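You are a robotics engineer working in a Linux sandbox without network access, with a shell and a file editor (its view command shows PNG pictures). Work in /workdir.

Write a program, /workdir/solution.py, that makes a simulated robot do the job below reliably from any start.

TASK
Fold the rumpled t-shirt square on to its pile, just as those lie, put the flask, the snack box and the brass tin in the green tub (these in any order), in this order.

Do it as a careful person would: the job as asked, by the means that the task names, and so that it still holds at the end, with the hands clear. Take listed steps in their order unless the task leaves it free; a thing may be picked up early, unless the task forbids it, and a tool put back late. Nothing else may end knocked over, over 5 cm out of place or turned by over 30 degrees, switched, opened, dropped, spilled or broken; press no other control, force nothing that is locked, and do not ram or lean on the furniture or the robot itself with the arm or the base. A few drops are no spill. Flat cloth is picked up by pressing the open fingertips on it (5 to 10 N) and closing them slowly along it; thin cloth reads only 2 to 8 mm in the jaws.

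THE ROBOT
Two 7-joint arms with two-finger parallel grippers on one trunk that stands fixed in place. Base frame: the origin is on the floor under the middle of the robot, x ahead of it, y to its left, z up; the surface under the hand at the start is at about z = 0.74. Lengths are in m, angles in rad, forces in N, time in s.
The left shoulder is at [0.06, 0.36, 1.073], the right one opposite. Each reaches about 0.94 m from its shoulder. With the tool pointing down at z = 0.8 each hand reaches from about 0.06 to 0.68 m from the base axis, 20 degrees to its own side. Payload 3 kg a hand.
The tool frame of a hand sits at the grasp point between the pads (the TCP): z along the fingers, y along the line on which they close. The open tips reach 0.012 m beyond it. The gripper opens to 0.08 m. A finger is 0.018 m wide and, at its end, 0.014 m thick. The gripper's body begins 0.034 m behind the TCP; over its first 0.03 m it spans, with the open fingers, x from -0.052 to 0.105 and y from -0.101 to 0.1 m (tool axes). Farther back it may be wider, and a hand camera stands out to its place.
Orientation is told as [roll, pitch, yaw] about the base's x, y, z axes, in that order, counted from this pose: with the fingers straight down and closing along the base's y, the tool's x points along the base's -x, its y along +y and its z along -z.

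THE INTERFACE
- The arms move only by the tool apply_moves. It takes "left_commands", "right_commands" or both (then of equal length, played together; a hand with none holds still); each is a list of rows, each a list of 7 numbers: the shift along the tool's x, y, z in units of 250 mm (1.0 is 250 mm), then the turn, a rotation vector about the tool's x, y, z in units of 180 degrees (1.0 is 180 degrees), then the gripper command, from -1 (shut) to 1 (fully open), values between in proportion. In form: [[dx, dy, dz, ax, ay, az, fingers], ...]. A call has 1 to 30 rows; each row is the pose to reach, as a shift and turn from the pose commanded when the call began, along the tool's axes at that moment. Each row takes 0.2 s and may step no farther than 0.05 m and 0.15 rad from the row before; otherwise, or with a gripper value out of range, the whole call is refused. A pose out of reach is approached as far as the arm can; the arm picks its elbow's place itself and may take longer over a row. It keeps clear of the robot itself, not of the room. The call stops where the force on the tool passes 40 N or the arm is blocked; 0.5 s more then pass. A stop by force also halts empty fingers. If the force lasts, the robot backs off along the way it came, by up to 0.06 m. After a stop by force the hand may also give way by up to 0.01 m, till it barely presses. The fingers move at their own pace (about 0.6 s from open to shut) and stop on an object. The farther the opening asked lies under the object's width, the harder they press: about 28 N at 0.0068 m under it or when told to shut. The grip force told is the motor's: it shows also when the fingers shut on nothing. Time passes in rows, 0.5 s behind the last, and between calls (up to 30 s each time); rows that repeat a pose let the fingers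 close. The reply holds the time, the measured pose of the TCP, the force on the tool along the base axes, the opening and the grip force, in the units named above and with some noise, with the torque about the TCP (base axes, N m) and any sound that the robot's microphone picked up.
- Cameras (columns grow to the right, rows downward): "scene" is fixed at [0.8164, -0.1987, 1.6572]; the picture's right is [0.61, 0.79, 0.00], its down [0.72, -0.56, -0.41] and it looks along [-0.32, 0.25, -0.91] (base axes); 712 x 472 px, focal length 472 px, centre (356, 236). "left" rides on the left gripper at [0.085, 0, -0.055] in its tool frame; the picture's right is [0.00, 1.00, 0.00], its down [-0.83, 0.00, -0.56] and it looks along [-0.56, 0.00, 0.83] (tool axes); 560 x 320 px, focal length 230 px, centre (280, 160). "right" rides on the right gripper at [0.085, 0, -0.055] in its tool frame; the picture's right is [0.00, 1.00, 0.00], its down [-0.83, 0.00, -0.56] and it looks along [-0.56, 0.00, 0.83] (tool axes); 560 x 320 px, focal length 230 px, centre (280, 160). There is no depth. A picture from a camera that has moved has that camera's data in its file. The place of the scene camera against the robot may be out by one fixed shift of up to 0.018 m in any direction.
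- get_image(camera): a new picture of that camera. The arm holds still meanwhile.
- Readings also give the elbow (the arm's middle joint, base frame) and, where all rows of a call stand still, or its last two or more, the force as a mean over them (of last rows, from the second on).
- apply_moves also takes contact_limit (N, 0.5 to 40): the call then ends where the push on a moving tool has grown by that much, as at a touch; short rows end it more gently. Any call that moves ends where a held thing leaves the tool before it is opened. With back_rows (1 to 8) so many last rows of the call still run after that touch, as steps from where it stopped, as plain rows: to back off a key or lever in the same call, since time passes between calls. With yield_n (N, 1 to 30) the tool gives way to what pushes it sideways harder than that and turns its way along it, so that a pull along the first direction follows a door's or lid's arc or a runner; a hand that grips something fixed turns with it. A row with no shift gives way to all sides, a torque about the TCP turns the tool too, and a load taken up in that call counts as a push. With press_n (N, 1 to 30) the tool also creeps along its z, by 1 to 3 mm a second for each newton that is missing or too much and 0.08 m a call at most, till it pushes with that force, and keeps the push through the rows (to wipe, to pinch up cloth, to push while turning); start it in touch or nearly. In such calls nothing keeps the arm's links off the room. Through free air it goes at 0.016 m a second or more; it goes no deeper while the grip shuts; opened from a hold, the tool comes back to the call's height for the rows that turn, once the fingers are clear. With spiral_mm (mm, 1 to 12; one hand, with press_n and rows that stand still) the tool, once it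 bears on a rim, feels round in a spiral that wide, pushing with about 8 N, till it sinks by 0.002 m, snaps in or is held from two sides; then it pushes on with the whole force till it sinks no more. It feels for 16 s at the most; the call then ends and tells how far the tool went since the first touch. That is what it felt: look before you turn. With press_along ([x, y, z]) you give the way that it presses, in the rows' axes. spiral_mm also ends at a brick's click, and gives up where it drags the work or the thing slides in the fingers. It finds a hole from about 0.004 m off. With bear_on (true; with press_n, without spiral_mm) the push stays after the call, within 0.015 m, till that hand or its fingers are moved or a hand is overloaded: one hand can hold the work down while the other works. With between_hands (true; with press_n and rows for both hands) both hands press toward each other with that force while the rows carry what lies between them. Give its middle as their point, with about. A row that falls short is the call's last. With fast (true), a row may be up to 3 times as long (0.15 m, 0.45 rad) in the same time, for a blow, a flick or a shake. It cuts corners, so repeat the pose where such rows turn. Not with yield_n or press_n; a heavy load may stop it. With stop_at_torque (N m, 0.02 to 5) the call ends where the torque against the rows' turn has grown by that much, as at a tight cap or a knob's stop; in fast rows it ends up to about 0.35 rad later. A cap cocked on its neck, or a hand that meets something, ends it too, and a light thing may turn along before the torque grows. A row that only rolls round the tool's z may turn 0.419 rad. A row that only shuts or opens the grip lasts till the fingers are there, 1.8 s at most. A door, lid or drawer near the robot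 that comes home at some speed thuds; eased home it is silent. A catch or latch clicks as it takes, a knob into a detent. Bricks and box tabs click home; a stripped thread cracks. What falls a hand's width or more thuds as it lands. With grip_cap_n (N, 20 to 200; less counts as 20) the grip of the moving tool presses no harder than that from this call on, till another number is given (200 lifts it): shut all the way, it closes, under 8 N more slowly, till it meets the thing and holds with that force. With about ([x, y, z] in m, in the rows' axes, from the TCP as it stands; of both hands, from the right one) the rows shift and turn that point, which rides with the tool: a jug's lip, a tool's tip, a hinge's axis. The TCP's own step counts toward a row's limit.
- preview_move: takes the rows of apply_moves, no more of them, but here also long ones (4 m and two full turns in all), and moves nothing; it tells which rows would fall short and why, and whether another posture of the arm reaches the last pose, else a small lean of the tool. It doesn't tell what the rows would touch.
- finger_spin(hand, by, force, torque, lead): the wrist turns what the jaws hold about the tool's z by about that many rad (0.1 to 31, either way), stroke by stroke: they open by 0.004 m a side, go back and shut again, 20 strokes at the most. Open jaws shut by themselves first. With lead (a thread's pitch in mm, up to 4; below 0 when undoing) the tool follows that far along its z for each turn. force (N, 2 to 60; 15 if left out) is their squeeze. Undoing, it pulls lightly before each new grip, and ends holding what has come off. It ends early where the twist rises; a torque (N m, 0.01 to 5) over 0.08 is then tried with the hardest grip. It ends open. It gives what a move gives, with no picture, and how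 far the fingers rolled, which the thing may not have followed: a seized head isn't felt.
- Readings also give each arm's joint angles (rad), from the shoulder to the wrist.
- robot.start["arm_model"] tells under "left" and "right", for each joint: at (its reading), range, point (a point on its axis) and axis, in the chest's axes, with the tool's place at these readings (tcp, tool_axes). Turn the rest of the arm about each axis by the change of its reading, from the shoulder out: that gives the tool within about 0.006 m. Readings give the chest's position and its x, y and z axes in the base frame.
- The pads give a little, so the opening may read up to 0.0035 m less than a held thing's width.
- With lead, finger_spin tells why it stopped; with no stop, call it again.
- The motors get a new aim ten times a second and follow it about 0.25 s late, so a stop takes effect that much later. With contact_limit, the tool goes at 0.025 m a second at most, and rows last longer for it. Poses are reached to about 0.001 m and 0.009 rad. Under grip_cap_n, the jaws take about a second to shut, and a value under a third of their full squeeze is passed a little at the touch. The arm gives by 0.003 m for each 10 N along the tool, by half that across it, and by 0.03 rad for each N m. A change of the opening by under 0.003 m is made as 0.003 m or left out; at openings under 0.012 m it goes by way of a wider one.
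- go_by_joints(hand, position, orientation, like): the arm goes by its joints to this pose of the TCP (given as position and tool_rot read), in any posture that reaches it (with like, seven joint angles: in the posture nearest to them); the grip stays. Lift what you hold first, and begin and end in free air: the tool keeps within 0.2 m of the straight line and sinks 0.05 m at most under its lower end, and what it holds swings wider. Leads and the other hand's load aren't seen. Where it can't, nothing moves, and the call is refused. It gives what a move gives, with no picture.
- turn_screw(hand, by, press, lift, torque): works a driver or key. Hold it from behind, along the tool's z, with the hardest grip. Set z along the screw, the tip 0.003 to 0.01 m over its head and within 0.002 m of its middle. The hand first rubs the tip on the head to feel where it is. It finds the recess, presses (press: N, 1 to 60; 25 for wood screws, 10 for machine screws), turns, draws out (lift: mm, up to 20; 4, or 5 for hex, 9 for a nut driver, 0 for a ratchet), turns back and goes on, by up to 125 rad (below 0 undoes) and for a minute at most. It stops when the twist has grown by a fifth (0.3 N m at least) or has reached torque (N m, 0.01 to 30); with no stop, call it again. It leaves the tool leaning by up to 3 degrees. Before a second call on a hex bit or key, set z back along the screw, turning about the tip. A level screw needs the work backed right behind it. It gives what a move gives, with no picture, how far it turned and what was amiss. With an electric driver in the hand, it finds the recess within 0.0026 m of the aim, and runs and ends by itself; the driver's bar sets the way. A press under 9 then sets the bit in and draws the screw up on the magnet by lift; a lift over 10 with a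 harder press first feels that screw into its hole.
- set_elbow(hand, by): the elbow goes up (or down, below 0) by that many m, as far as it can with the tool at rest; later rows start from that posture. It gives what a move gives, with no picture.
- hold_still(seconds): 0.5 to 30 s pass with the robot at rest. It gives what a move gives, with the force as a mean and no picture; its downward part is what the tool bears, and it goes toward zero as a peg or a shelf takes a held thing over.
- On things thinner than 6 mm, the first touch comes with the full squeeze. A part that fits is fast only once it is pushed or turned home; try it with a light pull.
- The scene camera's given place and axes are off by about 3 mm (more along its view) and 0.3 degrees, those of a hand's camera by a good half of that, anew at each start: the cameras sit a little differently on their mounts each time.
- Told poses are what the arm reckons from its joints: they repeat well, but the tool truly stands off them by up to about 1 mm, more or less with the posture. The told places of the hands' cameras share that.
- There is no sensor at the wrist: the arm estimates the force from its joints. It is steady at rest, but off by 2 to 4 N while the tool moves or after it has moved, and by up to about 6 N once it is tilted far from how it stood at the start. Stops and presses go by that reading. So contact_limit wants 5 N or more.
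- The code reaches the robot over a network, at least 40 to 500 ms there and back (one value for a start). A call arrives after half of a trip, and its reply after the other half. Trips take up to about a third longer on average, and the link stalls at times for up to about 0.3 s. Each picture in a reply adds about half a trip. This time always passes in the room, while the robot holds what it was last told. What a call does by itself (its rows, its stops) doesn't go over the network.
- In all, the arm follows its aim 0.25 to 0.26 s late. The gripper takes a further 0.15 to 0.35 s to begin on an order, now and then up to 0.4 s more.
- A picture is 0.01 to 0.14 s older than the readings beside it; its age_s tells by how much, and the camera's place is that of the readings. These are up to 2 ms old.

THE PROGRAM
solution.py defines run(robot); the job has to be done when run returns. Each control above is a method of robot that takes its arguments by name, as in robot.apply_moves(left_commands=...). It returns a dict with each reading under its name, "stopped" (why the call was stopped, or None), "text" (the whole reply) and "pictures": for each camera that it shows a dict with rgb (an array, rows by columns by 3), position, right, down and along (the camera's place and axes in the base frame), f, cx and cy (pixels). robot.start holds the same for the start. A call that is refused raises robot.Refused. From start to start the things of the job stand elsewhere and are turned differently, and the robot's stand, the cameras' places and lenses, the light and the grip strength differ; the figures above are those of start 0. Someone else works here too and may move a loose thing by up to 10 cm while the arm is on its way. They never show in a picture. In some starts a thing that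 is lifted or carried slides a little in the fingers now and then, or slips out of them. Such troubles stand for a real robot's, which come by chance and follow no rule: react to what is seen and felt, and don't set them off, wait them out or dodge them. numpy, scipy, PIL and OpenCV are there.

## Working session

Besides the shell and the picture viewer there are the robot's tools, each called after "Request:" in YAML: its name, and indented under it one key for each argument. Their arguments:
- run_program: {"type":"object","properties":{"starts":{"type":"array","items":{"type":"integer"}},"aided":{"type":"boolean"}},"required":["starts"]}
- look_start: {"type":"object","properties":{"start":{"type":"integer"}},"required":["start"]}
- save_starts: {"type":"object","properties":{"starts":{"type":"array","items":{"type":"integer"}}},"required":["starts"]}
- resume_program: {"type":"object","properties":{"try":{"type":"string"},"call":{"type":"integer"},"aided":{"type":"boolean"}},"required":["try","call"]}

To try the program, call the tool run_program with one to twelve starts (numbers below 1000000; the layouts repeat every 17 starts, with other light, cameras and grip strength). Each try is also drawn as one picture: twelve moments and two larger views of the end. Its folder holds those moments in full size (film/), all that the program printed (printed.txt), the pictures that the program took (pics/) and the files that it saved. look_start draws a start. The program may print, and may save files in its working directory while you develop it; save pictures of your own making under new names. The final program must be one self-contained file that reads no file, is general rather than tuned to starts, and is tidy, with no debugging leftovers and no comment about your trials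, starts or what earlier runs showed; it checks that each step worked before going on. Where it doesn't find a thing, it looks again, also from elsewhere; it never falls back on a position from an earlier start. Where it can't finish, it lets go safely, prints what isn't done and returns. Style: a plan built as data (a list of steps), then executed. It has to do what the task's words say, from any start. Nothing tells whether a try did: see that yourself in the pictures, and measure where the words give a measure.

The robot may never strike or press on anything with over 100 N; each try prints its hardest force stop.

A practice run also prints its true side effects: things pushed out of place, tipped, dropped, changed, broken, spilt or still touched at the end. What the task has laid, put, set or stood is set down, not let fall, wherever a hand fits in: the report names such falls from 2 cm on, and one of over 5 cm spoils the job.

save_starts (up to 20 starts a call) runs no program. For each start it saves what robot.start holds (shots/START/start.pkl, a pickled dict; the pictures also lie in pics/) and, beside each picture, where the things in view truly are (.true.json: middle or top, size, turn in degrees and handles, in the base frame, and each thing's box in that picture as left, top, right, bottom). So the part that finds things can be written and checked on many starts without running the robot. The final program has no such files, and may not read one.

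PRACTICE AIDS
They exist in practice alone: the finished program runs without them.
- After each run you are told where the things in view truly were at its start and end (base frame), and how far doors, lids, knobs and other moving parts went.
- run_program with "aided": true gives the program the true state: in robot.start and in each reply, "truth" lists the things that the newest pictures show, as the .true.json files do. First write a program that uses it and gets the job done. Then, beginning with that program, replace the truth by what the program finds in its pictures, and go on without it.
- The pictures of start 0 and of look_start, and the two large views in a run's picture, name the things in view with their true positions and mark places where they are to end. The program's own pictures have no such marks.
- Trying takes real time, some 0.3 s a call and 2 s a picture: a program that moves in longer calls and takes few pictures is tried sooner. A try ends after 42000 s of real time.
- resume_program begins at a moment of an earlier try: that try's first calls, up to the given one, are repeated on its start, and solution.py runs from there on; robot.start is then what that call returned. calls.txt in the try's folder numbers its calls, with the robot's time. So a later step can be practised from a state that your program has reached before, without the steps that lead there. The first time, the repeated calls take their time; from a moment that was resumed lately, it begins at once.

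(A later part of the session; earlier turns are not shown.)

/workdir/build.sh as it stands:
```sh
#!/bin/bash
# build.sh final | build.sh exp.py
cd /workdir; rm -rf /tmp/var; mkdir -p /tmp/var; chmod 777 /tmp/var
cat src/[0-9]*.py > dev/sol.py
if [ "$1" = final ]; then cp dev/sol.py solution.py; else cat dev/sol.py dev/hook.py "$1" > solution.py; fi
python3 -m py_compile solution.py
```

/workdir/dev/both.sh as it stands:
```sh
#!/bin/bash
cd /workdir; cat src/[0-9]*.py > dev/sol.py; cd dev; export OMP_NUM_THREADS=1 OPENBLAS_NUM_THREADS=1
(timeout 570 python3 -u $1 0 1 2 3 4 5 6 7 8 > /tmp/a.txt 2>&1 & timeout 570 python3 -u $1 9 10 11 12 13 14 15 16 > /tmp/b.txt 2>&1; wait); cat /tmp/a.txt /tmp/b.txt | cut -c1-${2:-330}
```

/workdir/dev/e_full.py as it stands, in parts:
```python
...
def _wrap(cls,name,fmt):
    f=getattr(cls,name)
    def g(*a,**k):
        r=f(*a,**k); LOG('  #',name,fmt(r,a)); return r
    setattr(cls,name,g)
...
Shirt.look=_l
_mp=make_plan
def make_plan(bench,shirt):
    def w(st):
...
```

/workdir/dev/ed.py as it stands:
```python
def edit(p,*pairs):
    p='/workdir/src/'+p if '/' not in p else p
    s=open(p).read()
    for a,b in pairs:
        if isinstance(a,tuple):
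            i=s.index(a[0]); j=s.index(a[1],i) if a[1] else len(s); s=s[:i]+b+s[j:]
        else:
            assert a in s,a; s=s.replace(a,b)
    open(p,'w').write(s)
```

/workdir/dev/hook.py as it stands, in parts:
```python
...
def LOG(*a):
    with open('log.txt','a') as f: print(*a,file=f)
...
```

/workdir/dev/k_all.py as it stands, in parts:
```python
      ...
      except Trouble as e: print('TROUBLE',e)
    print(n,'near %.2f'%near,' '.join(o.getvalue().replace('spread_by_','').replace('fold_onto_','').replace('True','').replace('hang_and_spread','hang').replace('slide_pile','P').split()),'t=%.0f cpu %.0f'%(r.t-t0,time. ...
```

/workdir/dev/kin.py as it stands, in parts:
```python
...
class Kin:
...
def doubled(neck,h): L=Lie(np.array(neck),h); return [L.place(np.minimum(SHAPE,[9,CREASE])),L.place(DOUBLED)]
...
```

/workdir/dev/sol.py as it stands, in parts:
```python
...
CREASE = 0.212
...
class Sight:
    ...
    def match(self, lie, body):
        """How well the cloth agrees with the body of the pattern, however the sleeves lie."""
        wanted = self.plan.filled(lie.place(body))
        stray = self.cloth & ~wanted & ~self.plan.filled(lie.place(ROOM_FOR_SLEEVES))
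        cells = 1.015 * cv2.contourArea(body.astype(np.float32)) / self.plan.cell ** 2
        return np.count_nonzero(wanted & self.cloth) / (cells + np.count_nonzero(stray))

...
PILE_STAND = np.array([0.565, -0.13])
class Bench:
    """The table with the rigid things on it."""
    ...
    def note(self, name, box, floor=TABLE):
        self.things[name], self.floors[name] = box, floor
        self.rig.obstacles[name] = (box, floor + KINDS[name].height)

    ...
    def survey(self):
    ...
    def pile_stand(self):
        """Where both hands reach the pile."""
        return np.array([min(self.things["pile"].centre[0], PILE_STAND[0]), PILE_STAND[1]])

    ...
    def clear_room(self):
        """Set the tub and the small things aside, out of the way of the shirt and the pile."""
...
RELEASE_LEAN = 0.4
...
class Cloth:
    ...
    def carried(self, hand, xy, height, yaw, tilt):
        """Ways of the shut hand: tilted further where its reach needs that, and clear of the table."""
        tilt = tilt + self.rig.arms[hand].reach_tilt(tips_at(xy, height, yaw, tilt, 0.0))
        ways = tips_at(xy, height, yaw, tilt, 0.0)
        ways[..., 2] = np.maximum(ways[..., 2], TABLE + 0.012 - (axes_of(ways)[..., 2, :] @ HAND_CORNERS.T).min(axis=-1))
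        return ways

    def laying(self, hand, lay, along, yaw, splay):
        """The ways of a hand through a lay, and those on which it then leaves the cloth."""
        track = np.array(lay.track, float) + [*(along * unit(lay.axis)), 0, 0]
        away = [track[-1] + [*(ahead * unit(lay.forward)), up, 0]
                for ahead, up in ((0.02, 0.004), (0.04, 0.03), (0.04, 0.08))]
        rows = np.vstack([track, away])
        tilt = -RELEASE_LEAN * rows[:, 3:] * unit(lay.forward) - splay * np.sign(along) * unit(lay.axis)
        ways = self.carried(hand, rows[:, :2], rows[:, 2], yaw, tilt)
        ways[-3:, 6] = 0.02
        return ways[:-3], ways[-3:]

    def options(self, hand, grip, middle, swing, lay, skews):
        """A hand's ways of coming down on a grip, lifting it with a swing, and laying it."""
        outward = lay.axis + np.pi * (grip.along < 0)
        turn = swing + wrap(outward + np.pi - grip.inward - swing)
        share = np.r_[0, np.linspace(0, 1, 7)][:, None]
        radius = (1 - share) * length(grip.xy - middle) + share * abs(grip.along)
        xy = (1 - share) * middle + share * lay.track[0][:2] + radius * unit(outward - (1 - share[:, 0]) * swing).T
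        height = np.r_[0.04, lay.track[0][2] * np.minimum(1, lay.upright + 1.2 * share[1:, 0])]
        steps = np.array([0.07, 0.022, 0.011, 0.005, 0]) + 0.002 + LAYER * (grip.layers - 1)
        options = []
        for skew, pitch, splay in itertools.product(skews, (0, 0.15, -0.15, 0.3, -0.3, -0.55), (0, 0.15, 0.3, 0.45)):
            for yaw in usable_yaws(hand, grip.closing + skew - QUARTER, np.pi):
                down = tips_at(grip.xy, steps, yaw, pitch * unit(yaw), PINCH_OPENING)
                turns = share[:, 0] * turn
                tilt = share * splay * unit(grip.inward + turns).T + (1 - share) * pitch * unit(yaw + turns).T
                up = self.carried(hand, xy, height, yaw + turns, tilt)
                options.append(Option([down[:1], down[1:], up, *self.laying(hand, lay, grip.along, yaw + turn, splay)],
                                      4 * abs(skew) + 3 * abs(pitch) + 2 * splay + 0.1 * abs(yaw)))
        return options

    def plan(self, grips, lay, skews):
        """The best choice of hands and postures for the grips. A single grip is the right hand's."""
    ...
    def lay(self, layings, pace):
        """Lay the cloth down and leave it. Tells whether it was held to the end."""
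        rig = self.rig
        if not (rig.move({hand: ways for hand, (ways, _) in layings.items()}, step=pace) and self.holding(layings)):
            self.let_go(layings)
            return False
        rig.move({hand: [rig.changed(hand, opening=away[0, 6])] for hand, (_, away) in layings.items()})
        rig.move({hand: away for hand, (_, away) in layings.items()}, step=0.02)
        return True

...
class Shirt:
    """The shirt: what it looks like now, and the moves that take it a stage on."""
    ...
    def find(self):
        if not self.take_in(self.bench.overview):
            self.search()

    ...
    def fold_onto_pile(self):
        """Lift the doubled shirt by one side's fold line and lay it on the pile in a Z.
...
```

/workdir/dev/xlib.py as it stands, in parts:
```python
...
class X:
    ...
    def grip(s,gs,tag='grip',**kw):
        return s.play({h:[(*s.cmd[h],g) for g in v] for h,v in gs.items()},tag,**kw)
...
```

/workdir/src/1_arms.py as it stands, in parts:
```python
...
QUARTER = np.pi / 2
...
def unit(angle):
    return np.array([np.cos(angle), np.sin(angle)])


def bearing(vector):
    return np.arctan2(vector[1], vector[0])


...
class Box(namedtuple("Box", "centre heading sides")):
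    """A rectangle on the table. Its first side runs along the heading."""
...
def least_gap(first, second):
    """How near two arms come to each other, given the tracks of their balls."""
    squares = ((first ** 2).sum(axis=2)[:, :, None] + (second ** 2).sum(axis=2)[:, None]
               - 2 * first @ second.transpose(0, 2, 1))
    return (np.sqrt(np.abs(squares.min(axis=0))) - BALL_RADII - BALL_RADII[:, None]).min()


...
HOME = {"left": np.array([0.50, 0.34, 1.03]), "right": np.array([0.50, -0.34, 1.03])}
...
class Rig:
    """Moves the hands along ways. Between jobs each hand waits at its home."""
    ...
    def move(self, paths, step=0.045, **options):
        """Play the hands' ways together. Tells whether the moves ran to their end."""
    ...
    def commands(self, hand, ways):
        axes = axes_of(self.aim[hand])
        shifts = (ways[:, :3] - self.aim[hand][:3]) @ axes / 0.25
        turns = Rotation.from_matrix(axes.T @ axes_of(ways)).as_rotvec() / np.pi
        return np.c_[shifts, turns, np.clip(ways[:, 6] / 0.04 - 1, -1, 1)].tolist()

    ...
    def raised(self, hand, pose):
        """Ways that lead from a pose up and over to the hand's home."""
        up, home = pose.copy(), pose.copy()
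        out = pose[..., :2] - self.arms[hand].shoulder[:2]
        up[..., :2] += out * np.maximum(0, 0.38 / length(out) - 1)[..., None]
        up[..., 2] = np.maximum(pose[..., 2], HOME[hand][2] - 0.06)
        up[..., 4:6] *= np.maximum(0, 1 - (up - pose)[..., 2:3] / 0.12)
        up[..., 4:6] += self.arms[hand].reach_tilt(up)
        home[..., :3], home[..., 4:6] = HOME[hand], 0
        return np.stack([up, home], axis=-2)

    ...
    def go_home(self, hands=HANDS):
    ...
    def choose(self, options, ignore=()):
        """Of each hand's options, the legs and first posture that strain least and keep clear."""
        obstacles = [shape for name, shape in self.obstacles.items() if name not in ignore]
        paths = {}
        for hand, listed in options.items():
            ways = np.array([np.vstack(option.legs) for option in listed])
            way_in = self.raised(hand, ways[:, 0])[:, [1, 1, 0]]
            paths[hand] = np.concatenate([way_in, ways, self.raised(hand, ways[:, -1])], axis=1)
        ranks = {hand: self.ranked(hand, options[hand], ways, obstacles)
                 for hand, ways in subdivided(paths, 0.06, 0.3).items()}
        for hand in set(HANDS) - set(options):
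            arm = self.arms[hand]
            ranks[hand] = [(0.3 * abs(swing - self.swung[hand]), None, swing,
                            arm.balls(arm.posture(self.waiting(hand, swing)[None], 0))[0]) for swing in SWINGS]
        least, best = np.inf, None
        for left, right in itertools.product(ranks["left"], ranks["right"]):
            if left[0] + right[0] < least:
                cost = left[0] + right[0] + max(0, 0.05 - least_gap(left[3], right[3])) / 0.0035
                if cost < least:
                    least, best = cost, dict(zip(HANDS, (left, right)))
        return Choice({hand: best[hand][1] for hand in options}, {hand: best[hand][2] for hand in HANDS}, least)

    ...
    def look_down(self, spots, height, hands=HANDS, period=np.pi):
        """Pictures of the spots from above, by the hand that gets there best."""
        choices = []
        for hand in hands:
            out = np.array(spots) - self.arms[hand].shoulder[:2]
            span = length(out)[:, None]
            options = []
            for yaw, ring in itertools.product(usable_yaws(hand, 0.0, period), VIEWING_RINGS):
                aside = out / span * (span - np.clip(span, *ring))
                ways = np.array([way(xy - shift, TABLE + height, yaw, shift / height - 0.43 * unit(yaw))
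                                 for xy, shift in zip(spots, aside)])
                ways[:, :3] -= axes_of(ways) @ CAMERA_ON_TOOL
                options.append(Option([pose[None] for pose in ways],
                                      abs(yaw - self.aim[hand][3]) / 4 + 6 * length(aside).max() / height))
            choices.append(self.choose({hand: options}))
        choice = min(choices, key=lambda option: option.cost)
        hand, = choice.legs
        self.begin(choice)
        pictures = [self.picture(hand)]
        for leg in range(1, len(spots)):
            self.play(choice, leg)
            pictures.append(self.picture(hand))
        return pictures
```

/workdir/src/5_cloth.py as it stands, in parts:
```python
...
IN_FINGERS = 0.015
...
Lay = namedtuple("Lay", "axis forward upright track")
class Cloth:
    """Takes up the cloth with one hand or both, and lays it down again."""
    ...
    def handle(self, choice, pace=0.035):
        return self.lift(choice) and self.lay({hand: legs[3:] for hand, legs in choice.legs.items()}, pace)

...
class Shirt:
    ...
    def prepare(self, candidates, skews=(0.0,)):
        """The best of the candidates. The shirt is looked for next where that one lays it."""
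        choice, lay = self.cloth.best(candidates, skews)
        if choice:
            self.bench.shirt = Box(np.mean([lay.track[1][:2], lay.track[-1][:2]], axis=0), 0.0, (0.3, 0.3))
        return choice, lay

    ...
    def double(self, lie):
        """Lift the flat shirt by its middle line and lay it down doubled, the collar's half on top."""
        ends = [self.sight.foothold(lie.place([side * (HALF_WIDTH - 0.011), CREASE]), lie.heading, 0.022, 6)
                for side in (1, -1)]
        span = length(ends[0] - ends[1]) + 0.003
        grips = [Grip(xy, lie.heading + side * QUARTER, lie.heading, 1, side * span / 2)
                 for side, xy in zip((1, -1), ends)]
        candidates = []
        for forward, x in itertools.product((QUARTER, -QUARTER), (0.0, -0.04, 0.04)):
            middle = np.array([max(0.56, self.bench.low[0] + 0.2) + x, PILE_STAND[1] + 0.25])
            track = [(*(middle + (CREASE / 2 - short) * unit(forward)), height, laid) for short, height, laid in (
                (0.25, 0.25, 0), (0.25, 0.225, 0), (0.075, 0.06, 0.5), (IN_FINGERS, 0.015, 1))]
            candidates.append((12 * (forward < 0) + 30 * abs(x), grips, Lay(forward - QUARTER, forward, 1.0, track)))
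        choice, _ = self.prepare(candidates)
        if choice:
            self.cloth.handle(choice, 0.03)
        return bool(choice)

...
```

```bash
cd /workdir; python3 - <<'E'
import sys; sys.path.insert(0,'dev')
from ed import edit
edit('1_arms.py',('''        up[..., 4:6] *= np.maximum(0, 1 - (up - pose)[..., 2:3] / 0.12)
''',''))
edit('5_cloth.py',(('        away = [track[-1] +','    def options('),'''        homeward = 0.2 * unit(bearing(HOME[hand][:2] - track[-1, :2]))
        away = [track[-1] + [*(ahead * unit(lay.forward) + part * homeward), up, 0]
                for ahead, up, part in ((0.02, 0.004, 0), (0.04, 0.03, 0), (0.04, 0.06, 0), (0, 0.19, 1))]
        rows = np.vstack([track, away])
        tilt = -RELEASE_LEAN * rows[:, 3:] * unit(lay.forward) - splay * np.sign(along) * unit(lay.axis)
        tilt[-1] = 0
        ways = self.carried(hand, rows[:, :2], rows[:, 2], yaw, tilt)
        ways[len(track):, 6] = 0.02
        return ways[:len(track)], ways[len(track):]

'''),
('''        rig.move({hand: away for hand, (_, away) in layings.items()}, step=0.02)
''','''        rig.move({hand: away[:-1] for hand, (_, away) in layings.items()}, step=0.02)
        rig.move({hand: away[-1:] for hand, (_, away) in layings.items()})
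'''))
E
cat src/[0-9]*.py > dev/sol.py; cd dev; export OMP_NUM_THREADS=1 OPENBLAS_NUM_THREADS=1; (time python3 k_v.py 1 p > /tmp/a.txt 2>&1 & python3 k_v.py 0 p > /tmp/b.txt 2>&1; wait); cat /tmp/a.txt /tmp/b.txt | cut -c1-220
```

```text
L 1 {'tub': [0.86, -0.54], 'flask': [0.45, -0.89], 'snack box': [0.59, 0.38], 'brass tin': [0.82, 0.38], 'pile': [0.64, -0.61]}
    slide_pile 0.0 
| 1
  cost 9.7
    left 2.6 at 45/60 [ 0.46 -0.09  0.85 -0.02  0.44 -0.41] miss 2 margin j3 0.60 elbow 2.11 jump 0.52 pinch [ 0.69  0.22  0.76 -1.57  0.   -0.3 ]
    right 0.5 at 50/60 [ 0.61 -0.06  0.91  3.12 -0.27 -0.26] miss 1 margin j2 0.76 elbow 1.46 jump 0.40 pinch [ 0.69  0.06  0.76  1.57  0.   -0.15]
    gap 0.048 (np.int64(48), np.int64(17), np.int64(15))
  cost 21.6
    left 0.4 at 54/66 [ 0.47 -0.2   0.91 -0.02  0.25  0.32] miss 1 margin j7 0.68 elbow 1.41 jump 0.36 pinch [ 0.5   0.21  0.76 -1.57  0.   -0.  ]
    right 6.4 at 4/66 [ 0.5  -0.06  0.99  1.57  0.   -0.11] miss 4 margin j4 0.89 elbow 2.15 jump 0.48 pinch [ 0.5   0.06  0.76  1.57  0.   -0.15]
    gap 0.006 (np.int64(20), np.int64(17), np.int64(17))
[0.46/-0.05,0.63/-0.05]
    fold_onto_pile 9.7 
| -1
  cost 18.2
    left 3.2 at 37/58 [ 0.62 -0.31  0.89 -3.16  0.2  -0.7 ] miss 3 margin j2 0.40 elbow 1.04 jump 0.21 pinch [ 0.5   0.19  0.76 -1.57  0.   -0.3 ]
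    right 0.6 at 37/58 [ 0.46 -0.32  0.89 -0.02  0.15  0.08] miss 0 margin j4 0.23 elbow 2.81 jump 0.37 pinch [ 0.5   0.03  0.76  1.57 -0.   -0.15]
    gap 0.010 (np.int64(18), np.int64(17), np.int64(10))
  cost 16.2
    left 0.0 at 0/67 [ 0.53  0.32  1.02 -1.57 -0.   -0.02] miss 0 margin j4 0.64 elbow 2.40 jump 0.11 pinch [ 0.69  0.19  0.76 -1.57  0.   -0.15]
    right 1.4 at 53/67 [ 0.46 -0.25  0.88 -0.02  0.21  0.37] miss 0 margin j4 0.21 elbow 2.83 jump 0.29 pinch [ 0.69  0.03  0.76  1.57 -0.   -0.15]
    gap 0.011 (np.int64(53), np.int64(17), np.int64(4))
TROUBLE
L 0 {'tub': [0.89, -0.44], 'flask': [0.51, -0.94], 'snack box': [0.51, -0.77], 'brass tin': [0.51, -0.67], 'pile': [0.69, -0.66]}
    slide_pile 3.3 
| 1
  cost 11.8
    left 0.2 at 50/65 [ 0.46 -0.09  0.85  0.02  0.31 -0.39] miss 1 margin j6 0.44 elbow 2.33 jump 0.29 pinch [ 0.74  0.22  0.76 -1.58 -0.   -0.3 ]
    right 0.7 at 55/65 [ 0.61 -0.05  0.91  3.16 -0.26 -0.27] miss 1 margin j2 0.81 elbow 1.47 jump 0.39 pinch [0.74 0.05 0.76 1.56 0.   0.3 ]
    gap 0.024 (np.int64(42), np.int64(10), np.int64(14))
  cost 20.2
    left 0.0 at 0/66 [ 0.51  0.32  1.02 -1.58 -0.   -0.02] miss 0 margin j4 0.58 elbow 2.46 jump 0.04 pinch [ 0.56  0.21  0.76 -1.58 -0.   -0.15]
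    right 7.4 at 13/66 [0.56 0.06 0.76 1.56 0.   0.  ] miss 0 margin j2 0.77 elbow 1.73 jump 0.01 pinch [0.56 0.06 0.76 1.56 0.   0.  ]
    gap 0.016 (np.int64(33), np.int64(9), np.int64(14))
TROUBLE
| -1
  cost 15.2
    left 2.4 at 37/58 [ 0.62 -0.31  0.89 -3.12  0.2  -0.71] miss 2 margin j2 0.42 elbow 1.08 jump 0.20 pinch [ 0.55  0.19  0.76 -1.57  0.   -0.3 ]
    right 0.1 at 37/58 [ 0.47 -0.32  0.89  0.02  0.15  0.08] miss 0 margin j4 0.25 elbow 2.79 jump 0.37 pinch [ 0.55  0.03  0.76  1.57  0.   -0.15]
    gap 0.016 (np.int64(20), np.int64(17), np.int64(17))
  cost 17.8
    left 0.0 at 0/67 [ 0.53  0.32  1.02 -1.57 -0.    0.  ] miss 0 margin j4 0.65 elbow 2.39 jump 0.12 pinch [ 0.74  0.19  0.76 -1.57  0.   -0.  ]
    right 0.0 at 0/67 [ 0.53 -0.29  1.02  1.57  0.    0.02] miss 0 margin j4 0.65 elbow 2.39 jump 0.11 pinch [ 0.74  0.03  0.76  1.57 -0.    0.15]
    gap -0.006 (np.int64(51), np.int64(17), np.int64(17))
TROUBLE
real	0m17.506s
user	0m17.185s
sys	0m0.168s
```

```bash
cd /workdir; python3 - <<'E'
import sys; sys.path.insert(0,'dev')
from ed import edit
edit('1_arms.py',('''                cost = left[0] + right[0] + max(0, 0.05 - least_gap(left[3], right[3])) / 0.0035
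''','''                gap = least_gap(left[3], right[3])
                cost = left[0] + right[0] + max(0, (0.055 - gap) / 0.006, (0.04 - gap) / 0.001)
'''))
edit('5_cloth.py',('''                tilt = share * splay * unit(grip.inward + turns).T + (1 - share) * pitch * unit(yaw + turns).T
''','''                tilt = leaning * splay * unit(grip.inward + turns).T + (1 - leaning) * pitch * unit(yaw + turns).T
'''),
('''        options = []
        for skew, pitch, splay''','''        leaning, options = np.minimum(1, 3 * share), []
        for skew, pitch, splay'''),
('4 * abs(skew) + 3 * abs(pitch) + 2 * splay + 0.1 * abs(yaw)','3 * abs(skew) + 2 * abs(pitch) + splay + 0.05 * abs(yaw)'))
E
cat src/[0-9]*.py > dev/sol.py; cat > dev/k_z.py <<'E'
from kin import *
import kin,io,contextlib
for n in map(int,sys.argv[1:]):
    r=Kin(n); rig=Rig(r); bench=Bench(rig); sh=Shirt(rig,bench)
    with contextlib.redirect_stdout(io.StringIO()): bench.survey(); sh.find(); bench.clear_room(); rig.go_home()
    near=bench.low[0]; p0=bench.things['pile']; out=[]
    def see(c):
        r.cloth=c; bench.shirt=Box(np.vstack(c).mean(0),0,(.4,.4))
    def best(cands,sk=(0.,)):
        for c,g,l in cands:
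            ch=_pl(sh.cloth,g,l,sk); out.append('%.1f%s'%(ch.cost,'' if not ch.legs else 'LR'[int(ch.legs['left'][3][-1][0]<ch.legs['right'][3][-1][0])]+'+-'[int(np.sin(l.forward)<0)]))
        return None,None
    _pl=kin._pl; sh.cloth.best=best
    for y in(-.13,-.08):
        out.append('| y%.2f'%y)
        for sg in(1,-1):
            p=p0._replace(centre=np.array([bench.pile_stand()[0],y])); bench.note('pile',p); r.th['pile']=r.th['pile']._replace(centre=p.centre)
            see(doubled([max(.56,near+.2),y+.25-sg*CREASE/2],sg*QUARTER)); out.append(' sg%d'%sg)
            with contextlib.redirect_stdout(io.StringIO()):
                try: sh.fold_onto_pile()
                except Trouble as e: pass
    print(n,'near %.2f'%near,' '.join(out),flush=True)
E
cd dev; export OMP_NUM_THREADS=1 OPENBLAS_NUM_THREADS=1; (python3 k_z.py 0 1 11 > /tmp/a.txt 2>&1 & python3 k_z.py 3 5 7 > /tmp/b.txt 2>&1; wait); cat /tmp/a.txt /tmp/b.txt | cut -c1-220
```

```text
0 near 0.45 | y-0.13  sg1 4.9R+ 32.2R-  sg-1 29.8L+ 46.5L- | y-0.08  sg1 10.2R+ 27.4R-  sg-1 25.5L+ 24.9L-
1 near 0.40 | y-0.13  sg1 2.5R+ 40.1R-  sg-1 33.9L+ 37.5L- | y-0.08  sg1 9.3R+ 50.8R-  sg-1 37.2L+ 26.6L-
11 near 0.35 | y-0.13  sg1 5.2R+ 37.5R-  sg-1 36.7L+ 37.2L- | y-0.08  sg1 4.4R+ 27.2R-  sg-1 33.9L+ 26.9L-
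3 near 0.30 | y-0.13  sg1 3.8R+ 20.1R-  sg-1 34.2L+ 42.9L- | y-0.08  sg1 3.9R+ 14.3R-  sg-1 30.1L+ 18.3L-
5 near 0.24 | y-0.13  sg1 1.6R+ 15.2R-  sg-1 33.6L+ 50.1L- | y-0.08  sg1 1.6R+ 13.8R-  sg-1 42.6L+ 35.7L-
7 near 0.20 | y-0.13  sg1 2.8R+ 17.5R-  sg-1 59.1L+ 54.2L- | y-0.08  sg1 2.6R+ 12.9R-  sg-1 65.1L+ 51.9L-
```

```bash
cd /workdir; python3 - <<'E'
import sys; sys.path.insert(0,'dev')
from ed import edit
edit('5_cloth.py',(('        for forward, x in itertools.product((QUARTER, -QUARTER)','        choice, _ = self.prepare(candidates)\n        if choice:\n            self.cloth.handle(choice, 0.03)'),'''        for shift in (0.0, -0.04, 0.04):
            x, y = max(0.56, self.bench.low[0] + 0.2) + shift, PILE_STAND[1] + 0.25 + CREASE / 2
            track = [(x, y - short, height, laid) for short, height, laid in (
                (0.25, 0.25, 0), (0.25, 0.225, 0), (0.075, 0.06, 0.5), (IN_FINGERS, 0.015, 1))]
            candidates.append((30 * abs(shift), grips, Lay(0.0, QUARTER, 1.0, track)))
'''))
s=open('dev/e_full.py').read()
s=s.replace("_mp=make_plan","""_pinch=Cloth.pinch
def _p(s,choice):
    if len(choice.legs)==2:
        try:
            W={h:np.vstack(l[1:]) for h,l in choice.legs.items()}
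            r=s.rig.robot.r.preview_move(**{h+'_commands':s.rig.commands(h,w[-30:]) for h,w in W.items()}); s.rig.robot.calls+=1
            LOG('  # preview',' '.join(l for l in r['text'].split('\\n') if not l.startswith(('left_','right_','chest','time:')))[:400])
        except s.rig.robot.Refused as e: LOG('  # preview refused',e)
    return _pinch(s,choice)
Cloth.pinch=_p
_wrap(Sight,'cuffs',lambda r,a:[q.round(3).tolist() for q,_ in r])
_mp=make_plan""")
open('dev/e_full.py','w').write(s)
E
dev/both.sh k_all.py 520 | sed 's/\[[^]]*\]//g'
```

```text
0 near 0.45 hang 1.5 catch 4.6  hem 4.7  hem 1.6  hem 0.3 | flip  double 2.2 | flip False False P 3.3 |  pile 4.0 | TROUBLE P 4.0 t=458 cpu 33
1 near 0.40 hang 0.5 catch 3.3  hem 4.7  hem 2.2  hem 0.2 | flip  double 2.3  hem 2.7 | flip  double 3.2 P 0.0 |  pile 2.5 | TROUBLE P 4.0 t=536 cpu 30
2 near 0.24 hang 3.3 catch 3.0  hem 5.0  hem 0.6  hem 0.2 | flip  double 1.0  hem 0.8 | flip  double 1.7 P 0.0 |  pile 1.9 | TROUBLE P 4.0 t=528 cpu 31
3 near 0.30 hang 1.0 catch 3.1  hem 5.0  hem 0.6  hem 0.2 | flip  double 1.5  hem 0.8 | flip  double 2.9 P 0.0 |  pile 4.0 | TROUBLE P 4.0 t=515 cpu 31
4 near 0.45 hang 0.9 catch 4.8  hem 4.3  hem 1.6  hem 0.2 | flip False | flip False False P 0.0 |  pile 2.2 | TROUBLE P 4.0 t=430 cpu 61
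5 near 0.24 hang 2.3 catch 3.0  hem 3.2  hem 0.6  hem 0.2 | flip  double 1.0  hem 0.7 | flip  double 1.7 P 0.0 |  pile 1.9 | TROUBLE P 4.0 t=520 cpu 32
6 near 0.25 hang 2.2 catch 3.1  hem 3.4  hem 0.7  hem 0.2 | flip  double 1.0  hem 0.7 | flip  double 1.5 P 0.0 |  pile 2.7 | TROUBLE P 4.0 t=512 cpu 32
7 near 0.20 hang 3.4 catch 3.3  hem 0.2  hem 0.2  hem 0.2 | flip  double 1.0 | flip False  double 1.7 P 0.0 |  pile 2.6 | TROUBLE P 4.0 t=483 cpu 34
8 near 0.20 hang 4.4 catch 2.9  hem 0.2  hem 0.2  hem 0.2 | flip  double 1.0 | flip False  double 1.7 P 0.0 |  pile 2.6 | TROUBLE P 4.0 t=493 cpu 37
9 near 0.24 hang 1.4 catch 3.0  hem 5.0  hem 0.6  hem 0.2 | flip  double 1.0  hem 0.8 | flip  double 1.7 P 0.0 |  pile 1.9 | TROUBLE P 4.0 t=517 cpu 32
10 near 0.30 hang 1.2 catch 3.1  hem 3.5  hem 0.7  hem 0.2 | flip  double 1.0  hem 0.7 | flip  double 1.5 P 0.0 |  pile 4.7 | TROUBLE P 4.0 t=520 cpu 26
11 near 0.35 hang 1.1 catch 3.0  hem 3.5  hem 0.7  hem 0.2 | flip  double 1.0  hem 0.7 | flip  double 1.4 P 0.0 |  pile 5.0 | TROUBLE P 4.0 t=525 cpu 30
12 near 0.25 hang 2.3 catch 3.0  hem 3.5  hem 0.8  hem 0.2 | flip  double 1.0  hem 0.7 | flip  double 1.5 P 0.0 |  pile 2.7 | TROUBLE P 4.0 t=519 cpu 29
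13 near 0.24 hang 1.5 catch 3.1  hem 5.0  hem 0.6  hem 0.2 | flip  double 2.3  hem 0.8 | flip  double 1.7 P 0.0 |  pile 1.9 | TROUBLE P 4.0 t=518 cpu 30
14 near 0.30 hang 2.3 catch 3.0 MISS left    hem 5.0  hem 0.6  hem 0.2 | flip  double 1.2  hem 0.7 | flip  double 1.7 P 0.0 |  pile 4.0 | TROUBLE P 4.0 t=513 cpu 31
15 near 0.25 hang 2.1 catch 3.0  hem 3.5  hem 0.6  hem 0.2 | flip  double 1.0  hem 0.8 | flip  double 1.7 P 0.0 |  pile 2.7 | TROUBLE P 4.0 t=520 cpu 35
16 near 0.35 hang 1.2 catch 3.0  hem 3.5  hem 0.7  hem 0.2 | flip  double 1.0  hem 0.8 | flip  double 1.6 P 0.0 |  pile 3.5 | TROUBLE P 4.0 t=503 cpu 32
```

```bash
cd /workdir; python3 - <<'E'
import sys; sys.path.insert(0,'dev')
from ed import edit
edit('5_cloth.py',('''        for shift in (0.0, -0.04, 0.04):
''','''        for shift in (0.0, -0.03, 0.03, -0.055, -0.075):
'''))
edit('3_shirt.py',('''        cells = 1.015 * cv2.contourArea(body.astype(np.float32)) / self.plan.cell ** 2
''','''        cells = max(np.count_nonzero(wanted), 0.95 * cv2.contourArea(body.astype(np.float32)) / self.plan.cell ** 2)
'''))
E
cat src/[0-9]*.py > dev/sol.py; cd dev;  export OMP_NUM_THREADS=1 OPENBLAS_NUM_THREADS=1; (python3 k_all.py 0 > /tmp/a.txt 2>&1 & python3 k_all.py 4 > /tmp/b.txt 2>&1; wait); cat /tmp/a.txt /tmp/b.txt | cut -c1-520
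```

```text
0 near 0.45 hang 1.5 catch 4.6 [0.49/0.11,0.49/-0.15] hem 4.7 [0.49/0.13,0.49/-0.17] hem 1.6 [0.86/0.13,0.86/-0.17] hem 0.3 | flip [0.72/0.22,0.43/0.22] double 1.6 | flip False [0.43/0.22,0.71/0.21] double 7.6 P 3.3 | [0.46/-0.04,0.63/-0.04] pile 4.0 | TROUBLE P 4.0 t=503 cpu 41
4 near 0.45 hang 0.9 catch 4.8 [0.49/0.11,0.49/-0.15] hem 4.3 [0.49/0.13,0.49/-0.17] hem 1.6 [0.86/0.13,0.86/-0.17] hem 0.2 | flip False | flip False [0.42/0.22,0.71/0.21] double 6.1 P 0.0 | [0.46/-0.04,0.63/-0.04] pile 2.2 | TROUBLE P 4.0 t=459 cpu 76
```

```bash
cd /workdir; ./build.sh dev/e_full.py
```

```text
(no output)
```

Request:
run_program:
  starts: [124,122,130,126,119,128]
  aided: true

```text
start 124: the program ran to its end; ended at 850 s after 371 calls; force stops 2, the hardest at 49 N; side effects: tee pile was pushed out of place; picture: runs/020_start124/film.png
truly, at the start (base frame, m): yellow t-shirt middle [0.497, -0.245, 0.766], its own corners (two of the hem, then the upper outer ends) [[0.515, -0.251, 0.741], [0.479, -0.194, 0.741], [0.456, -0.159, 0.745], [0.565, -0.317, 0.741]], the middle of its top edge [0.493, -0.13, 0.741], 24% lying open; flask middle [0.333, 0.144, 0.807], turned 19.0 degrees; school basket top [0.487, 0.232, 0.745], turned 4.0 degrees; snack box middle [0.389, -0.044, 0.758], turned -123.0 degrees; brass tin middle [0.733, -0.047, 0.762], turned -88.0 degrees; green tub middle [0.487, 0.232, 0.765], turned 4.0 degrees; folded yellow t-shirt middle [0.491, -0.555, 0.771], turned -89.0 degrees; folded yellow t-shirt middle [0.49, -0.563, 0.75], turned -91.0 degrees
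truly, at the end (base frame, m): yellow t-shirt middle [0.432, -0.465, 0.789], its own corners (two of the hem, then the upper outer ends) [[0.297, -0.517, 0.742], [0.339, -0.48, 0.741], [0.496, -0.389, 0.784], [0.508, -0.47, 0.806]], the middle of its top edge [0.596, -0.47, 0.783], 33% lying open; flask middle [0.534, 0.189, 0.812], turned 21.0 degrees; school basket top [0.492, 0.234, 0.745], turned 4.0 degrees; snack box middle [0.519, 0.269, 0.763], turned -87.0 degrees; brass tin middle [0.452, 0.202, 0.767], turned -91.0 degrees; folded yellow t-shirt middle [0.483, -0.459, 0.771], turned -91.0 degrees; green tub middle [0.492, 0.234, 0.765], turned 4.0 degrees; folded yellow t-shirt middle [0.486, -0.458, 0.75], turned -91.0 degrees
Not done: put the pile back (the pile is not to be seen)

start 122: the program ran to its end; ended at 1195 s after 486 calls; force stops 3, the hardest at 81 N; side effects: tee pile was pushed out of place; picture: runs/020_start122/film.png
truly, at the start (base frame, m): yellow t-shirt middle [0.62, -0.268, 0.766], its own corners (two of the hem, then the upper outer ends) [[0.638, -0.271, 0.741], [0.592, -0.222, 0.741], [0.563, -0.192, 0.745], [0.7, -0.325, 0.741]], the middle of its top edge [0.594, -0.156, 0.741], 24% lying open; flask middle [0.406, 0.26, 0.807], turned 123.0 degrees; school basket top [0.557, 0.04, 0.745], turned -177.0 degrees; snack box middle [0.401, 0.111, 0.758], turned 69.0 degrees; brass tin middle [0.749, -0.051, 0.762], turned -110.0 degrees; green tub middle [0.557, 0.04, 0.765], turned -177.0 degrees; folded yellow t-shirt middle [0.541, -0.605, 0.771], turned -89.0 degrees
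truly, at the end (base frame, m): yellow t-shirt middle [0.466, -0.456, 0.791], its own corners (two of the hem, then the upper outer ends) [[0.46, -0.522, 0.791], [0.381, -0.443, 0.744], [0.49, -0.377, 0.782], [0.531, -0.471, 0.794]], the middle of its top edge [0.609, -0.431, 0.783], 32% lying open; flask middle [0.499, -0.38, 0.855], turned 132.0 degrees; school basket top [0.56, 0.04, 0.745], turned -177.0 degrees; snack box middle [0.58, 0.073, 0.763], turned 93.0 degrees; brass tin middle [0.516, 0.006, 0.767], turned -136.0 degrees; folded yellow t-shirt middle [0.514, -0.458, 0.771], turned -78.0 degrees; folded yellow t-shirt middle [0.517, -0.452, 0.75], turned -78.0 degrees; green tub middle [0.56, 0.04, 0.765], turned -177.0 degrees
Not done: put the pile back (the pile is not to be seen)
Not done: put the flask in the tub (the flask did not get to its place)

start 130: the program ran to its end; ended at 915 s after 373 calls; force stops 2, the hardest at 58 N; side effects: tee pile was pushed out of place; tee pile was pushed out of place; picture: runs/020_start130/film.png
truly, at the start (base frame, m): yellow t-shirt middle [0.653, -0.319, 0.766], its own corners (two of the hem, then the upper outer ends) [[0.672, -0.32, 0.741], [0.621, -0.276, 0.741], [0.589, -0.249, 0.745], [0.739, -0.367, 0.741]], the middle of its top edge [0.615, -0.21, 0.741], 24% lying open; flask middle [0.411, -0.135, 0.807], turned 118.0 degrees; school basket top [0.604, 0.049, 0.745], turned -84.0 degrees; snack box middle [0.416, -0.008, 0.758], turned 171.0 degrees; brass tin middle [0.834, -0.154, 0.762], turned -19.0 degrees; green tub middle [0.604, 0.049, 0.765], turned -84.0 degrees
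truly, at the end (base frame, m): yellow t-shirt middle [0.49, -0.098, 0.783], its own corners (two of the hem, then the upper outer ends) [[0.472, -0.173, 0.777], [0.4, -0.09, 0.753], [0.508, -0.043, 0.747], [0.531, -0.057, 0.795]], the middle of its top edge [0.618, -0.075, 0.768], 20% lying open; flask middle [0.658, 0.097, 0.812], turned 124.0 degrees; school basket top [0.609, 0.056, 0.745], turned -84.0 degrees; snack box middle [0.574, 0.078, 0.763], turned -174.0 degrees; brass tin middle [0.645, 0.018, 0.767], turned -41.0 degrees; folded yellow t-shirt middle [0.574, -0.346, 0.75], turned -93.0 degrees; folded yellow t-shirt middle [0.525, -0.143, 0.75], turned -77.0 degrees; green tub middle [0.609, 0.056, 0.765], turned -84.0 degrees
Not done: put the pile back (the pile is not to be seen)

start 126: the program ran to its end; ended at 726 s after 313 calls; force stops 0; side effects: none; picture: runs/020_start126/film.png
truly, at the start (base frame, m): yellow t-shirt middle [0.443, -0.406, 0.766], its own corners (two of the hem, then the upper outer ends) [[0.461, -0.411, 0.741], [0.422, -0.357, 0.741], [0.397, -0.323, 0.745], [0.515, -0.474, 0.741]], the middle of its top edge [0.432, -0.292, 0.741], 24% lying open; flask middle [0.398, 0.18, 0.807], turned 69.0 degrees; school basket top [0.431, 0.002, 0.745], turned 168.0 degrees; snack box middle [0.313, -0.227, 0.758], turned -90.0 degrees; brass tin middle [0.65, -0.012, 0.762], turned 97.0 degrees; green tub middle [0.431, 0.002, 0.765], turned 168.0 degrees; folded yellow t-shirt middle [0.441, -0.705, 0.771], turned -89.0 degrees; folded yellow t-shirt middle [0.44, -0.713, 0.75], turned -91.0 degrees
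truly, at the end (base frame, m): yellow t-shirt middle [0.509, -0.027, 0.745], its own corners (two of the hem, then the upper outer ends) [[0.408, 0.247, 0.744], [0.597, 0.024, 0.741], [0.393, -0.262, 0.745], [0.709, 0.077, 0.749]], the middle of its top edge [0.612, -0.164, 0.742], 66% lying open; flask middle [0.795, -0.41, 0.812], turned 69.0 degrees; snack box middle [0.712, -0.423, 0.763], turned 0.0 degrees; brass tin middle [0.777, -0.488, 0.767], turned 103.0 degrees; green tub middle [0.744, -0.447, 0.765], turned 90.0 degrees
Not done: spread and double the shirt (time limit)
Not done: fetch the pile ('spread and double the shirt' has to come first)
Not done: fold the shirt on to the pile ('fetch the pile' has to come first)
Not done: put the tub back (the shirt lies where the tub stood)

start 119: the program ran to its end; ended at 892 s after 396 calls; force stops 0; side effects: tee pile was pushed out of place; picture: runs/020_start119/film.png
truly, at the start (base frame, m): yellow t-shirt middle [0.65, -0.336, 0.766], its own corners (two of the hem, then the upper outer ends) [[0.665, -0.347, 0.741], [0.648, -0.282, 0.741], [0.637, -0.241, 0.745], [0.693, -0.424, 0.741]], the middle of its top edge [0.681, -0.225, 0.741], 24% lying open; flask middle [0.537, 0.175, 0.807], turned 142.0 degrees; school basket top [0.685, 0.001, 0.745], turned -160.0 degrees; snack box middle [0.515, 0.029, 0.758], turned 6.0 degrees; brass tin middle [0.657, 0.203, 0.762], turned 45.0 degrees; green tub middle [0.685, 0.001, 0.765], turned -160.0 degrees
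truly, at the end (base frame, m): yellow t-shirt middle [0.521, -0.61, 0.782], its own corners (two of the hem, then the upper outer ends) [[0.41, -0.547, 0.644], [0.449, -0.491, 0.744], [0.636, -0.603, 0.782], [0.569, -0.675, 0.804]], the middle of its top edge [0.65, -0.709, 0.783], 32% lying open; flask middle [0.741, -0.039, 0.812], turned -159.0 degrees; school basket top [0.687, 0.0, 0.745], turned -160.0 degrees; snack box middle [0.702, 0.038, 0.763], turned -70.0 degrees; brass tin middle [0.656, -0.044, 0.767], turned 10.0 degrees; folded yellow t-shirt middle [0.56, -0.637, 0.771], turned -129.0 degrees; folded yellow t-shirt middle [0.56, -0.64, 0.75], turned -130.0 degrees
Not done: put the pile back (the pile is not to be seen)

start 128: the program ran to its end; ended at 832 s after 371 calls; force stops 0; side effects: none; picture: runs/020_start128/film.png
truly, at the start (base frame, m): yellow t-shirt middle [0.547, -0.424, 0.766], its own corners (two of the hem, then the upper outer ends) [[0.564, -0.432, 0.741], [0.535, -0.371, 0.741], [0.516, -0.334, 0.745], [0.607, -0.503, 0.741]], the middle of its top edge [0.556, -0.309, 0.741], 24% lying open; flask middle [0.546, -0.174, 0.807], turned -6.0 degrees; school basket top [0.416, 0.075, 0.745], turned 171.0 degrees; snack box middle [0.347, -0.253, 0.758], turned 57.0 degrees; brass tin middle [0.644, -0.095, 0.762], turned 102.0 degrees; green tub middle [0.416, 0.075, 0.765], turned 171.0 degrees
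truly, at the end (base frame, m): yellow t-shirt middle [0.583, -0.266, 0.757], its own corners (two of the hem, then the upper outer ends) [[0.604, -0.218, 0.742], [0.682, -0.289, 0.774], [0.404, -0.324, 0.752], [0.591, -0.17, 0.741]], the middle of its top edge [0.63, -0.321, 0.775], 27% lying open; flask middle [0.87, -0.423, 0.812], turned -6.0 degrees; school basket top [0.818, -0.457, 0.745], turned 90.0 degrees; snack box middle [0.786, -0.43, 0.763], turned 0.0 degrees; brass tin middle [0.849, -0.502, 0.767], turned 135.0 degrees; green tub middle [0.818, -0.457, 0.765], turned 90.0 degrees
Not done: spread and double the shirt (time limit)
Not done: fetch the pile ('spread and double the shirt' has to come first)
Not done: fold the shirt on to the pile ('fetch the pile' has to come first)
Not done: put the tub back (the shirt lies where the tub stood)
```

```bash
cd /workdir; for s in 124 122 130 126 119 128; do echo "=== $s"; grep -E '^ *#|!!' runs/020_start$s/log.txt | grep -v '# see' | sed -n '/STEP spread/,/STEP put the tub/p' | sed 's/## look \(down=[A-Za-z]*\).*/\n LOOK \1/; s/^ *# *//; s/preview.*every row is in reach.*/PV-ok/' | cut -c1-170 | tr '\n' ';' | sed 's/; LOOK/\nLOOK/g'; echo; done
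```

```text
=== 124
# STEP spread and double the shirt;
LOOK down=True;fit ('FLAT', [0.348, -0.117], np.float64(-0.79), np.float64(0.302), 'area 0.036');hem None;hem None;cuffs [[0.569, -0.346], [0.408, -0.307], [0.465, -0.115]];pinch True;lowest [0.562, -0.092, 1.034];catch True;lay True;
LOOK down=False;fit ('FLAT', [0.479, -0.255], np.float64(1.43), np.float64(0.754), 'area 0.100');hem [[0.629, -0.221], [0.674, 0.074]];PV-ok;pinch True;lay True;spread_by_hem True;
LOOK down=False;fit ('FLAT', [0.403, -0.027], np.float64(0.02), np.float64(0.982), 'area 0.137');collar 0.067 [0.406, -0.03];PV-ok;pinch True;lay True;double True;
LOOK down=True;fit ('DBL', [0.535, 0.013], np.float64(1.6), np.float64(0.94), 'area 0.079');collar 0.060 [0.539, 0.007];# STEP fetch the pile;# STEP fold the shirt on to the pile;
LOOK down=True;fit ('DBL', [0.537, 0.014], np.float64(1.61), np.float64(0.941), 'area 0.079');collar 0.064 [0.537, 0.008];PV-ok;pinch True;lay True;# STEP put the pile back;245 t=595.1/4007 slide_pile<put_pile_back 21 |r 0.481 -0.186 0.765 F-2 0 -0.4 w80.0 g0 !! ['stopped in row 9 (right hand): the force on the tool passed its limit at 40 N ;246 t=597.0/4040 slide_pile<put_pile_back 8 |r 0.485 -0.356 0.770 F-2 1 2.1 w80.0 g0 !! ['stopped in row 6 (right hand): the force on the tool passed its limit at 49 N (t;# TROUBLE the pile is not to be seen;# STEP put the tub back;
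=== 122
# STEP spread and double the shirt;
LOOK down=True;fit ('FLAT', [0.745, -0.14], np.float64(-2.36), np.float64(0.304), 'area 0.036');hem None;hem None;cuffs [[0.709, -0.352], [0.549, -0.16], [0.546, -0.346], [0.633, -0.155]];pinch True;lowest [0.563, -0.084, 1.028];catch True;lay True;
LOOK down=False;fit ('FLAT', [0.475, -0.27], np.float64(1.39), np.float64(0.751), 'area 0.098');hem [[0.631, -0.234], [0.681, 0.067]];PV-ok;pinch True;lay True;spread_by_hem True;
LOOK down=False;fit ('FLAT', [0.4, -0.025], np.float64(0.01), np.float64(0.984), 'area 0.137');collar 0.067 [0.402, -0.03];PV-ok;pinch True;lay True;double True;
LOOK down=True;fit ('DBL', [0.511, 0.011], np.float64(1.59), np.float64(0.952), 'area 0.076');collar 0.054 [0.511, 0.008];# STEP fetch the pile;# STEP fold the shirt on to the pile;
LOOK down=True;fit ('DBL', [0.509, 0.011], np.float64(1.58), np.float64(0.959), 'area 0.075');collar 0.056 [0.508, 0.008];PV-ok;pinch True;lay True;# STEP put the pile back;246 t=668.5/4491 slide_pile<put_pile_back 23 |r 0.524 -0.164 0.765 F2 0 0.2 w80.0 g0 !! ['stopped in row 8 (right hand): the force on the tool passed its limit at 40 N (t;247 t=670.6/4535 slide_pile<put_pile_back 9 |r 0.532 -0.354 0.768 F1 1 -0.5 w80.0 g0 !! ['stopped in row 6 (right hand): the force on the tool passed its limit at 81 N (t;# TROUBLE the pile is not to be seen;# STEP put the tub back;
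=== 130
# STEP spread and double the shirt;
LOOK down=True;fit ('FLAT', [0.78, -0.191], np.float64(-2.36), np.float64(0.301), 'area 0.036');hem None;hem None;cuffs [[0.751, -0.393], [0.653, -0.205], [0.573, -0.213], [0.589, -0.404]];pinch True;lowest [0.541, -0.086, 1.026];catch True;lay True;
LOOK down=False;fit ('FLAT', [0.432, -0.269], np.float64(1.25), np.float64(0.76), 'area 0.096');hem [[0.626, -0.231], [0.682, 0.066]];PV-ok;pinch True;lay True;spread_by_hem True;
LOOK down=False;fit ('FLAT', [0.401, -0.027], np.float64(0.02), np.float64(0.981), 'area 0.140');collar 0.066 [0.407, -0.031];PV-ok;pinch True;lay True;double True;
LOOK down=True;fit ('DBL', [0.533, 0.012], np.float64(1.59), np.float64(0.953), 'area 0.073');collar 0.071 [0.539, 0.01];# STEP fetch the pile;# STEP fold the shirt on to the pile;
LOOK down=True;fit ('DBL', [0.528, 0.014], np.float64(1.59), np.float64(0.956), 'area 0.073');collar 0.074 [0.538, 0.014];PV-ok;pinch True;lay True;# STEP put the pile back;246 t=624.6/4184 slide_pile<put_pile_back 28 |r 0.574 -0.196 0.766 F2 -1 -0.1 w79.8 g0 !! ['stopped in row 10 (right hand): the force on the tool passed its limit at 40 N;247 t=625.9/4238 slide_pile<put_pile_back 11 |r 0.576 -0.252 0.768 F2 0 -0.3 w79.8 g0 !! ['stopped in row 3 (right hand): the force on the tool passed its limit at 58 N (;# TROUBLE the pile is not to be seen;# STEP put the tub back;
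=== 126
# STEP spread and double the shirt;
LOOK down=True;fit ('FLAT', [0.295, -0.278], np.float64(-0.79), np.float64(0.296), 'area 0.035');hem None;hem None;cuffs [[0.52, -0.501], [0.391, -0.285], [0.47, -0.297], [0.362, -0.474]];pinch True;lowest [0.543, -0.094, 1.026];catch True;lay True;
LOOK down=False;fit ('FLAT', [0.537, 0.15], np.float64(-2.28), np.float64(0.411), 'area 0.049');hem None;hem None;cuffs [[0.36, -0.234], [0.547, -0.008]];spread_by_sleeves False;hem None;cuffs [[0.36, -0.234], [0.547, -0.008]];pinch True;lowest [0.529, -0.067, 1.034];catch True;lay True;
LOOK down=False;fit ('FLAT', [0.524, 0.147], np.float64(-2.2), np.float64(0.429), 'area 0.051');hem None;hem None;cuffs [[0.537, -0.018]];spread_by_sleeves False;hem None;cuffs [[0.537, -0.018]];pinch True;lowest [0.486, -0.012, 1.146];lowest [0.545, -0.053, 1.17];lowest [0.487, -0.012, 1.146];lowest [0.484, -0.015, 1.148];catch False;lay True;
LOOK down=False;fit ('FLAT', [0.414, -0.356], np.float64(0.79), np.float64(0.347), 'area 0.041');hem None;hem None;cuffs [[0.628, -0.36], [0.413, -0.238]];spread_by_sleeves False;hem None;cuffs [[0.628, -0.36], [0.413, -0.238]];pinch True;lowest [0.534, -0.16, 0.961];catch True;lay True;# TROUBLE time limit;# STEP put the pile back;# STEP put the tub back;
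=== 119
# STEP spread and double the shirt;
LOOK down=True;fit ('FLAT', [0.44, -0.334], np.float64(0.0), np.float64(0.298), 'area 0.035');hem None;hem None;cuffs [[0.69, -0.453], [0.716, -0.244], [0.547, -0.368], [0.639, -0.206]];pinch True;lowest [0.547, -0.081, 1.031];catch True;lay True;
LOOK down=False;fit ('FLAT', [0.555, -0.27], np.float64(1.35), np.float64(0.784), 'area 0.098');hem [[0.73, -0.224], [0.776, 0.073]];PV-ok;pinch True;lay True;spread_by_hem True;
LOOK down=False;fit ('FLAT', [0.494, -0.028], np.float64(0.02), np.float64(0.983), 'area 0.142');collar 0.063 [0.499, -0.025];PV-ok;pinch True;lay True;double True;
LOOK down=True;fit ('DBL', [0.601, 0.017], np.float64(1.64), np.float64(0.947), 'area 0.067');collar 0.070 [0.593, 0.013];# STEP fetch the pile;# STEP fold the shirt on to the pile;
LOOK down=True;fit ('DBL', [0.6, 0.019], np.float64(1.62), np.float64(0.944), 'area 0.068');collar 0.071 [0.594, 0.013];PV-ok;pinch True;lay True;# STEP put the pile back;# TROUBLE the pile is not to be seen;# STEP put the tub back;
=== 128
# STEP spread and double the shirt;
LOOK down=True;fit ('FLAT', [0.415, -0.278], np.float64(-0.79), np.float64(0.296), 'area 0.035');hem None;hem None;cuffs [[0.609, -0.531], [0.593, -0.321], [0.453, -0.473]];pinch True;lowest [0.541, -0.103, 1.028];catch True;lay True;
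LOOK down=False;fit ('FLAT', [0.519, 0.146], np.float64(-2.24), np.float64(0.406), 'area 0.048');hem None;hem None;cuffs [[0.368, -0.207], [0.531, -0.013], [0.359, 0.184]];spread_by_sleeves False;hem None;cuffs [[0.368, -0.207], [0.531, -0.013], [0.359, 0.184]];pinch True;lowest [0.56, -0.149, 1.05];catch True;lay True;
LOOK down=True;fit ('FLAT', [0.566, 0.133], np.float64(-2.06), np.float64(0.566), 'area 0.072');hem None;hem None;cuffs [[0.427, 0.149], [0.621, 0.059]];spread_by_sleeves False;hem None;cuffs [[0.427, 0.149], [0.621, 0.059]];pinch True;lowest [0.593, -0.173, 1.072];catch True;lay True;
LOOK down=True;fit ('FLAT', [0.447, -0.235], np.float64(1.4), np.float64(0.653), 'area 0.082');hem None;hem None;cuffs [[0.607, 0.105], [0.388, -0.193]];PV-ok;pinch True;lay True;spread_by_sleeves True;
LOOK down=False;fit ('FLAT', [0.487, 0.211], np.float64(-1.37), np.float64(0.713), 'area 0.092');hem None;hem None;cuffs [[0.659, -0.163], [0.396, 0.183], [0.405, -0.156]];pinch True;lowest [0.595, -0.152, 1.008];lowest [0.602, -0.163, 1.006];lowest [0.595, -0.152, 1.008];lowest [0.613, -0.193, 1.012];catch False;lay True;# TROUBLE time limit;# STEP put the pile back;# STEP put the tub back;
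```

```bash
cd /workdir; python3 dev/st.py 8 .0028 020_start124 020_start122 020_start130 020_start119 020_start126 020_start128
```

```text
(no output)
```

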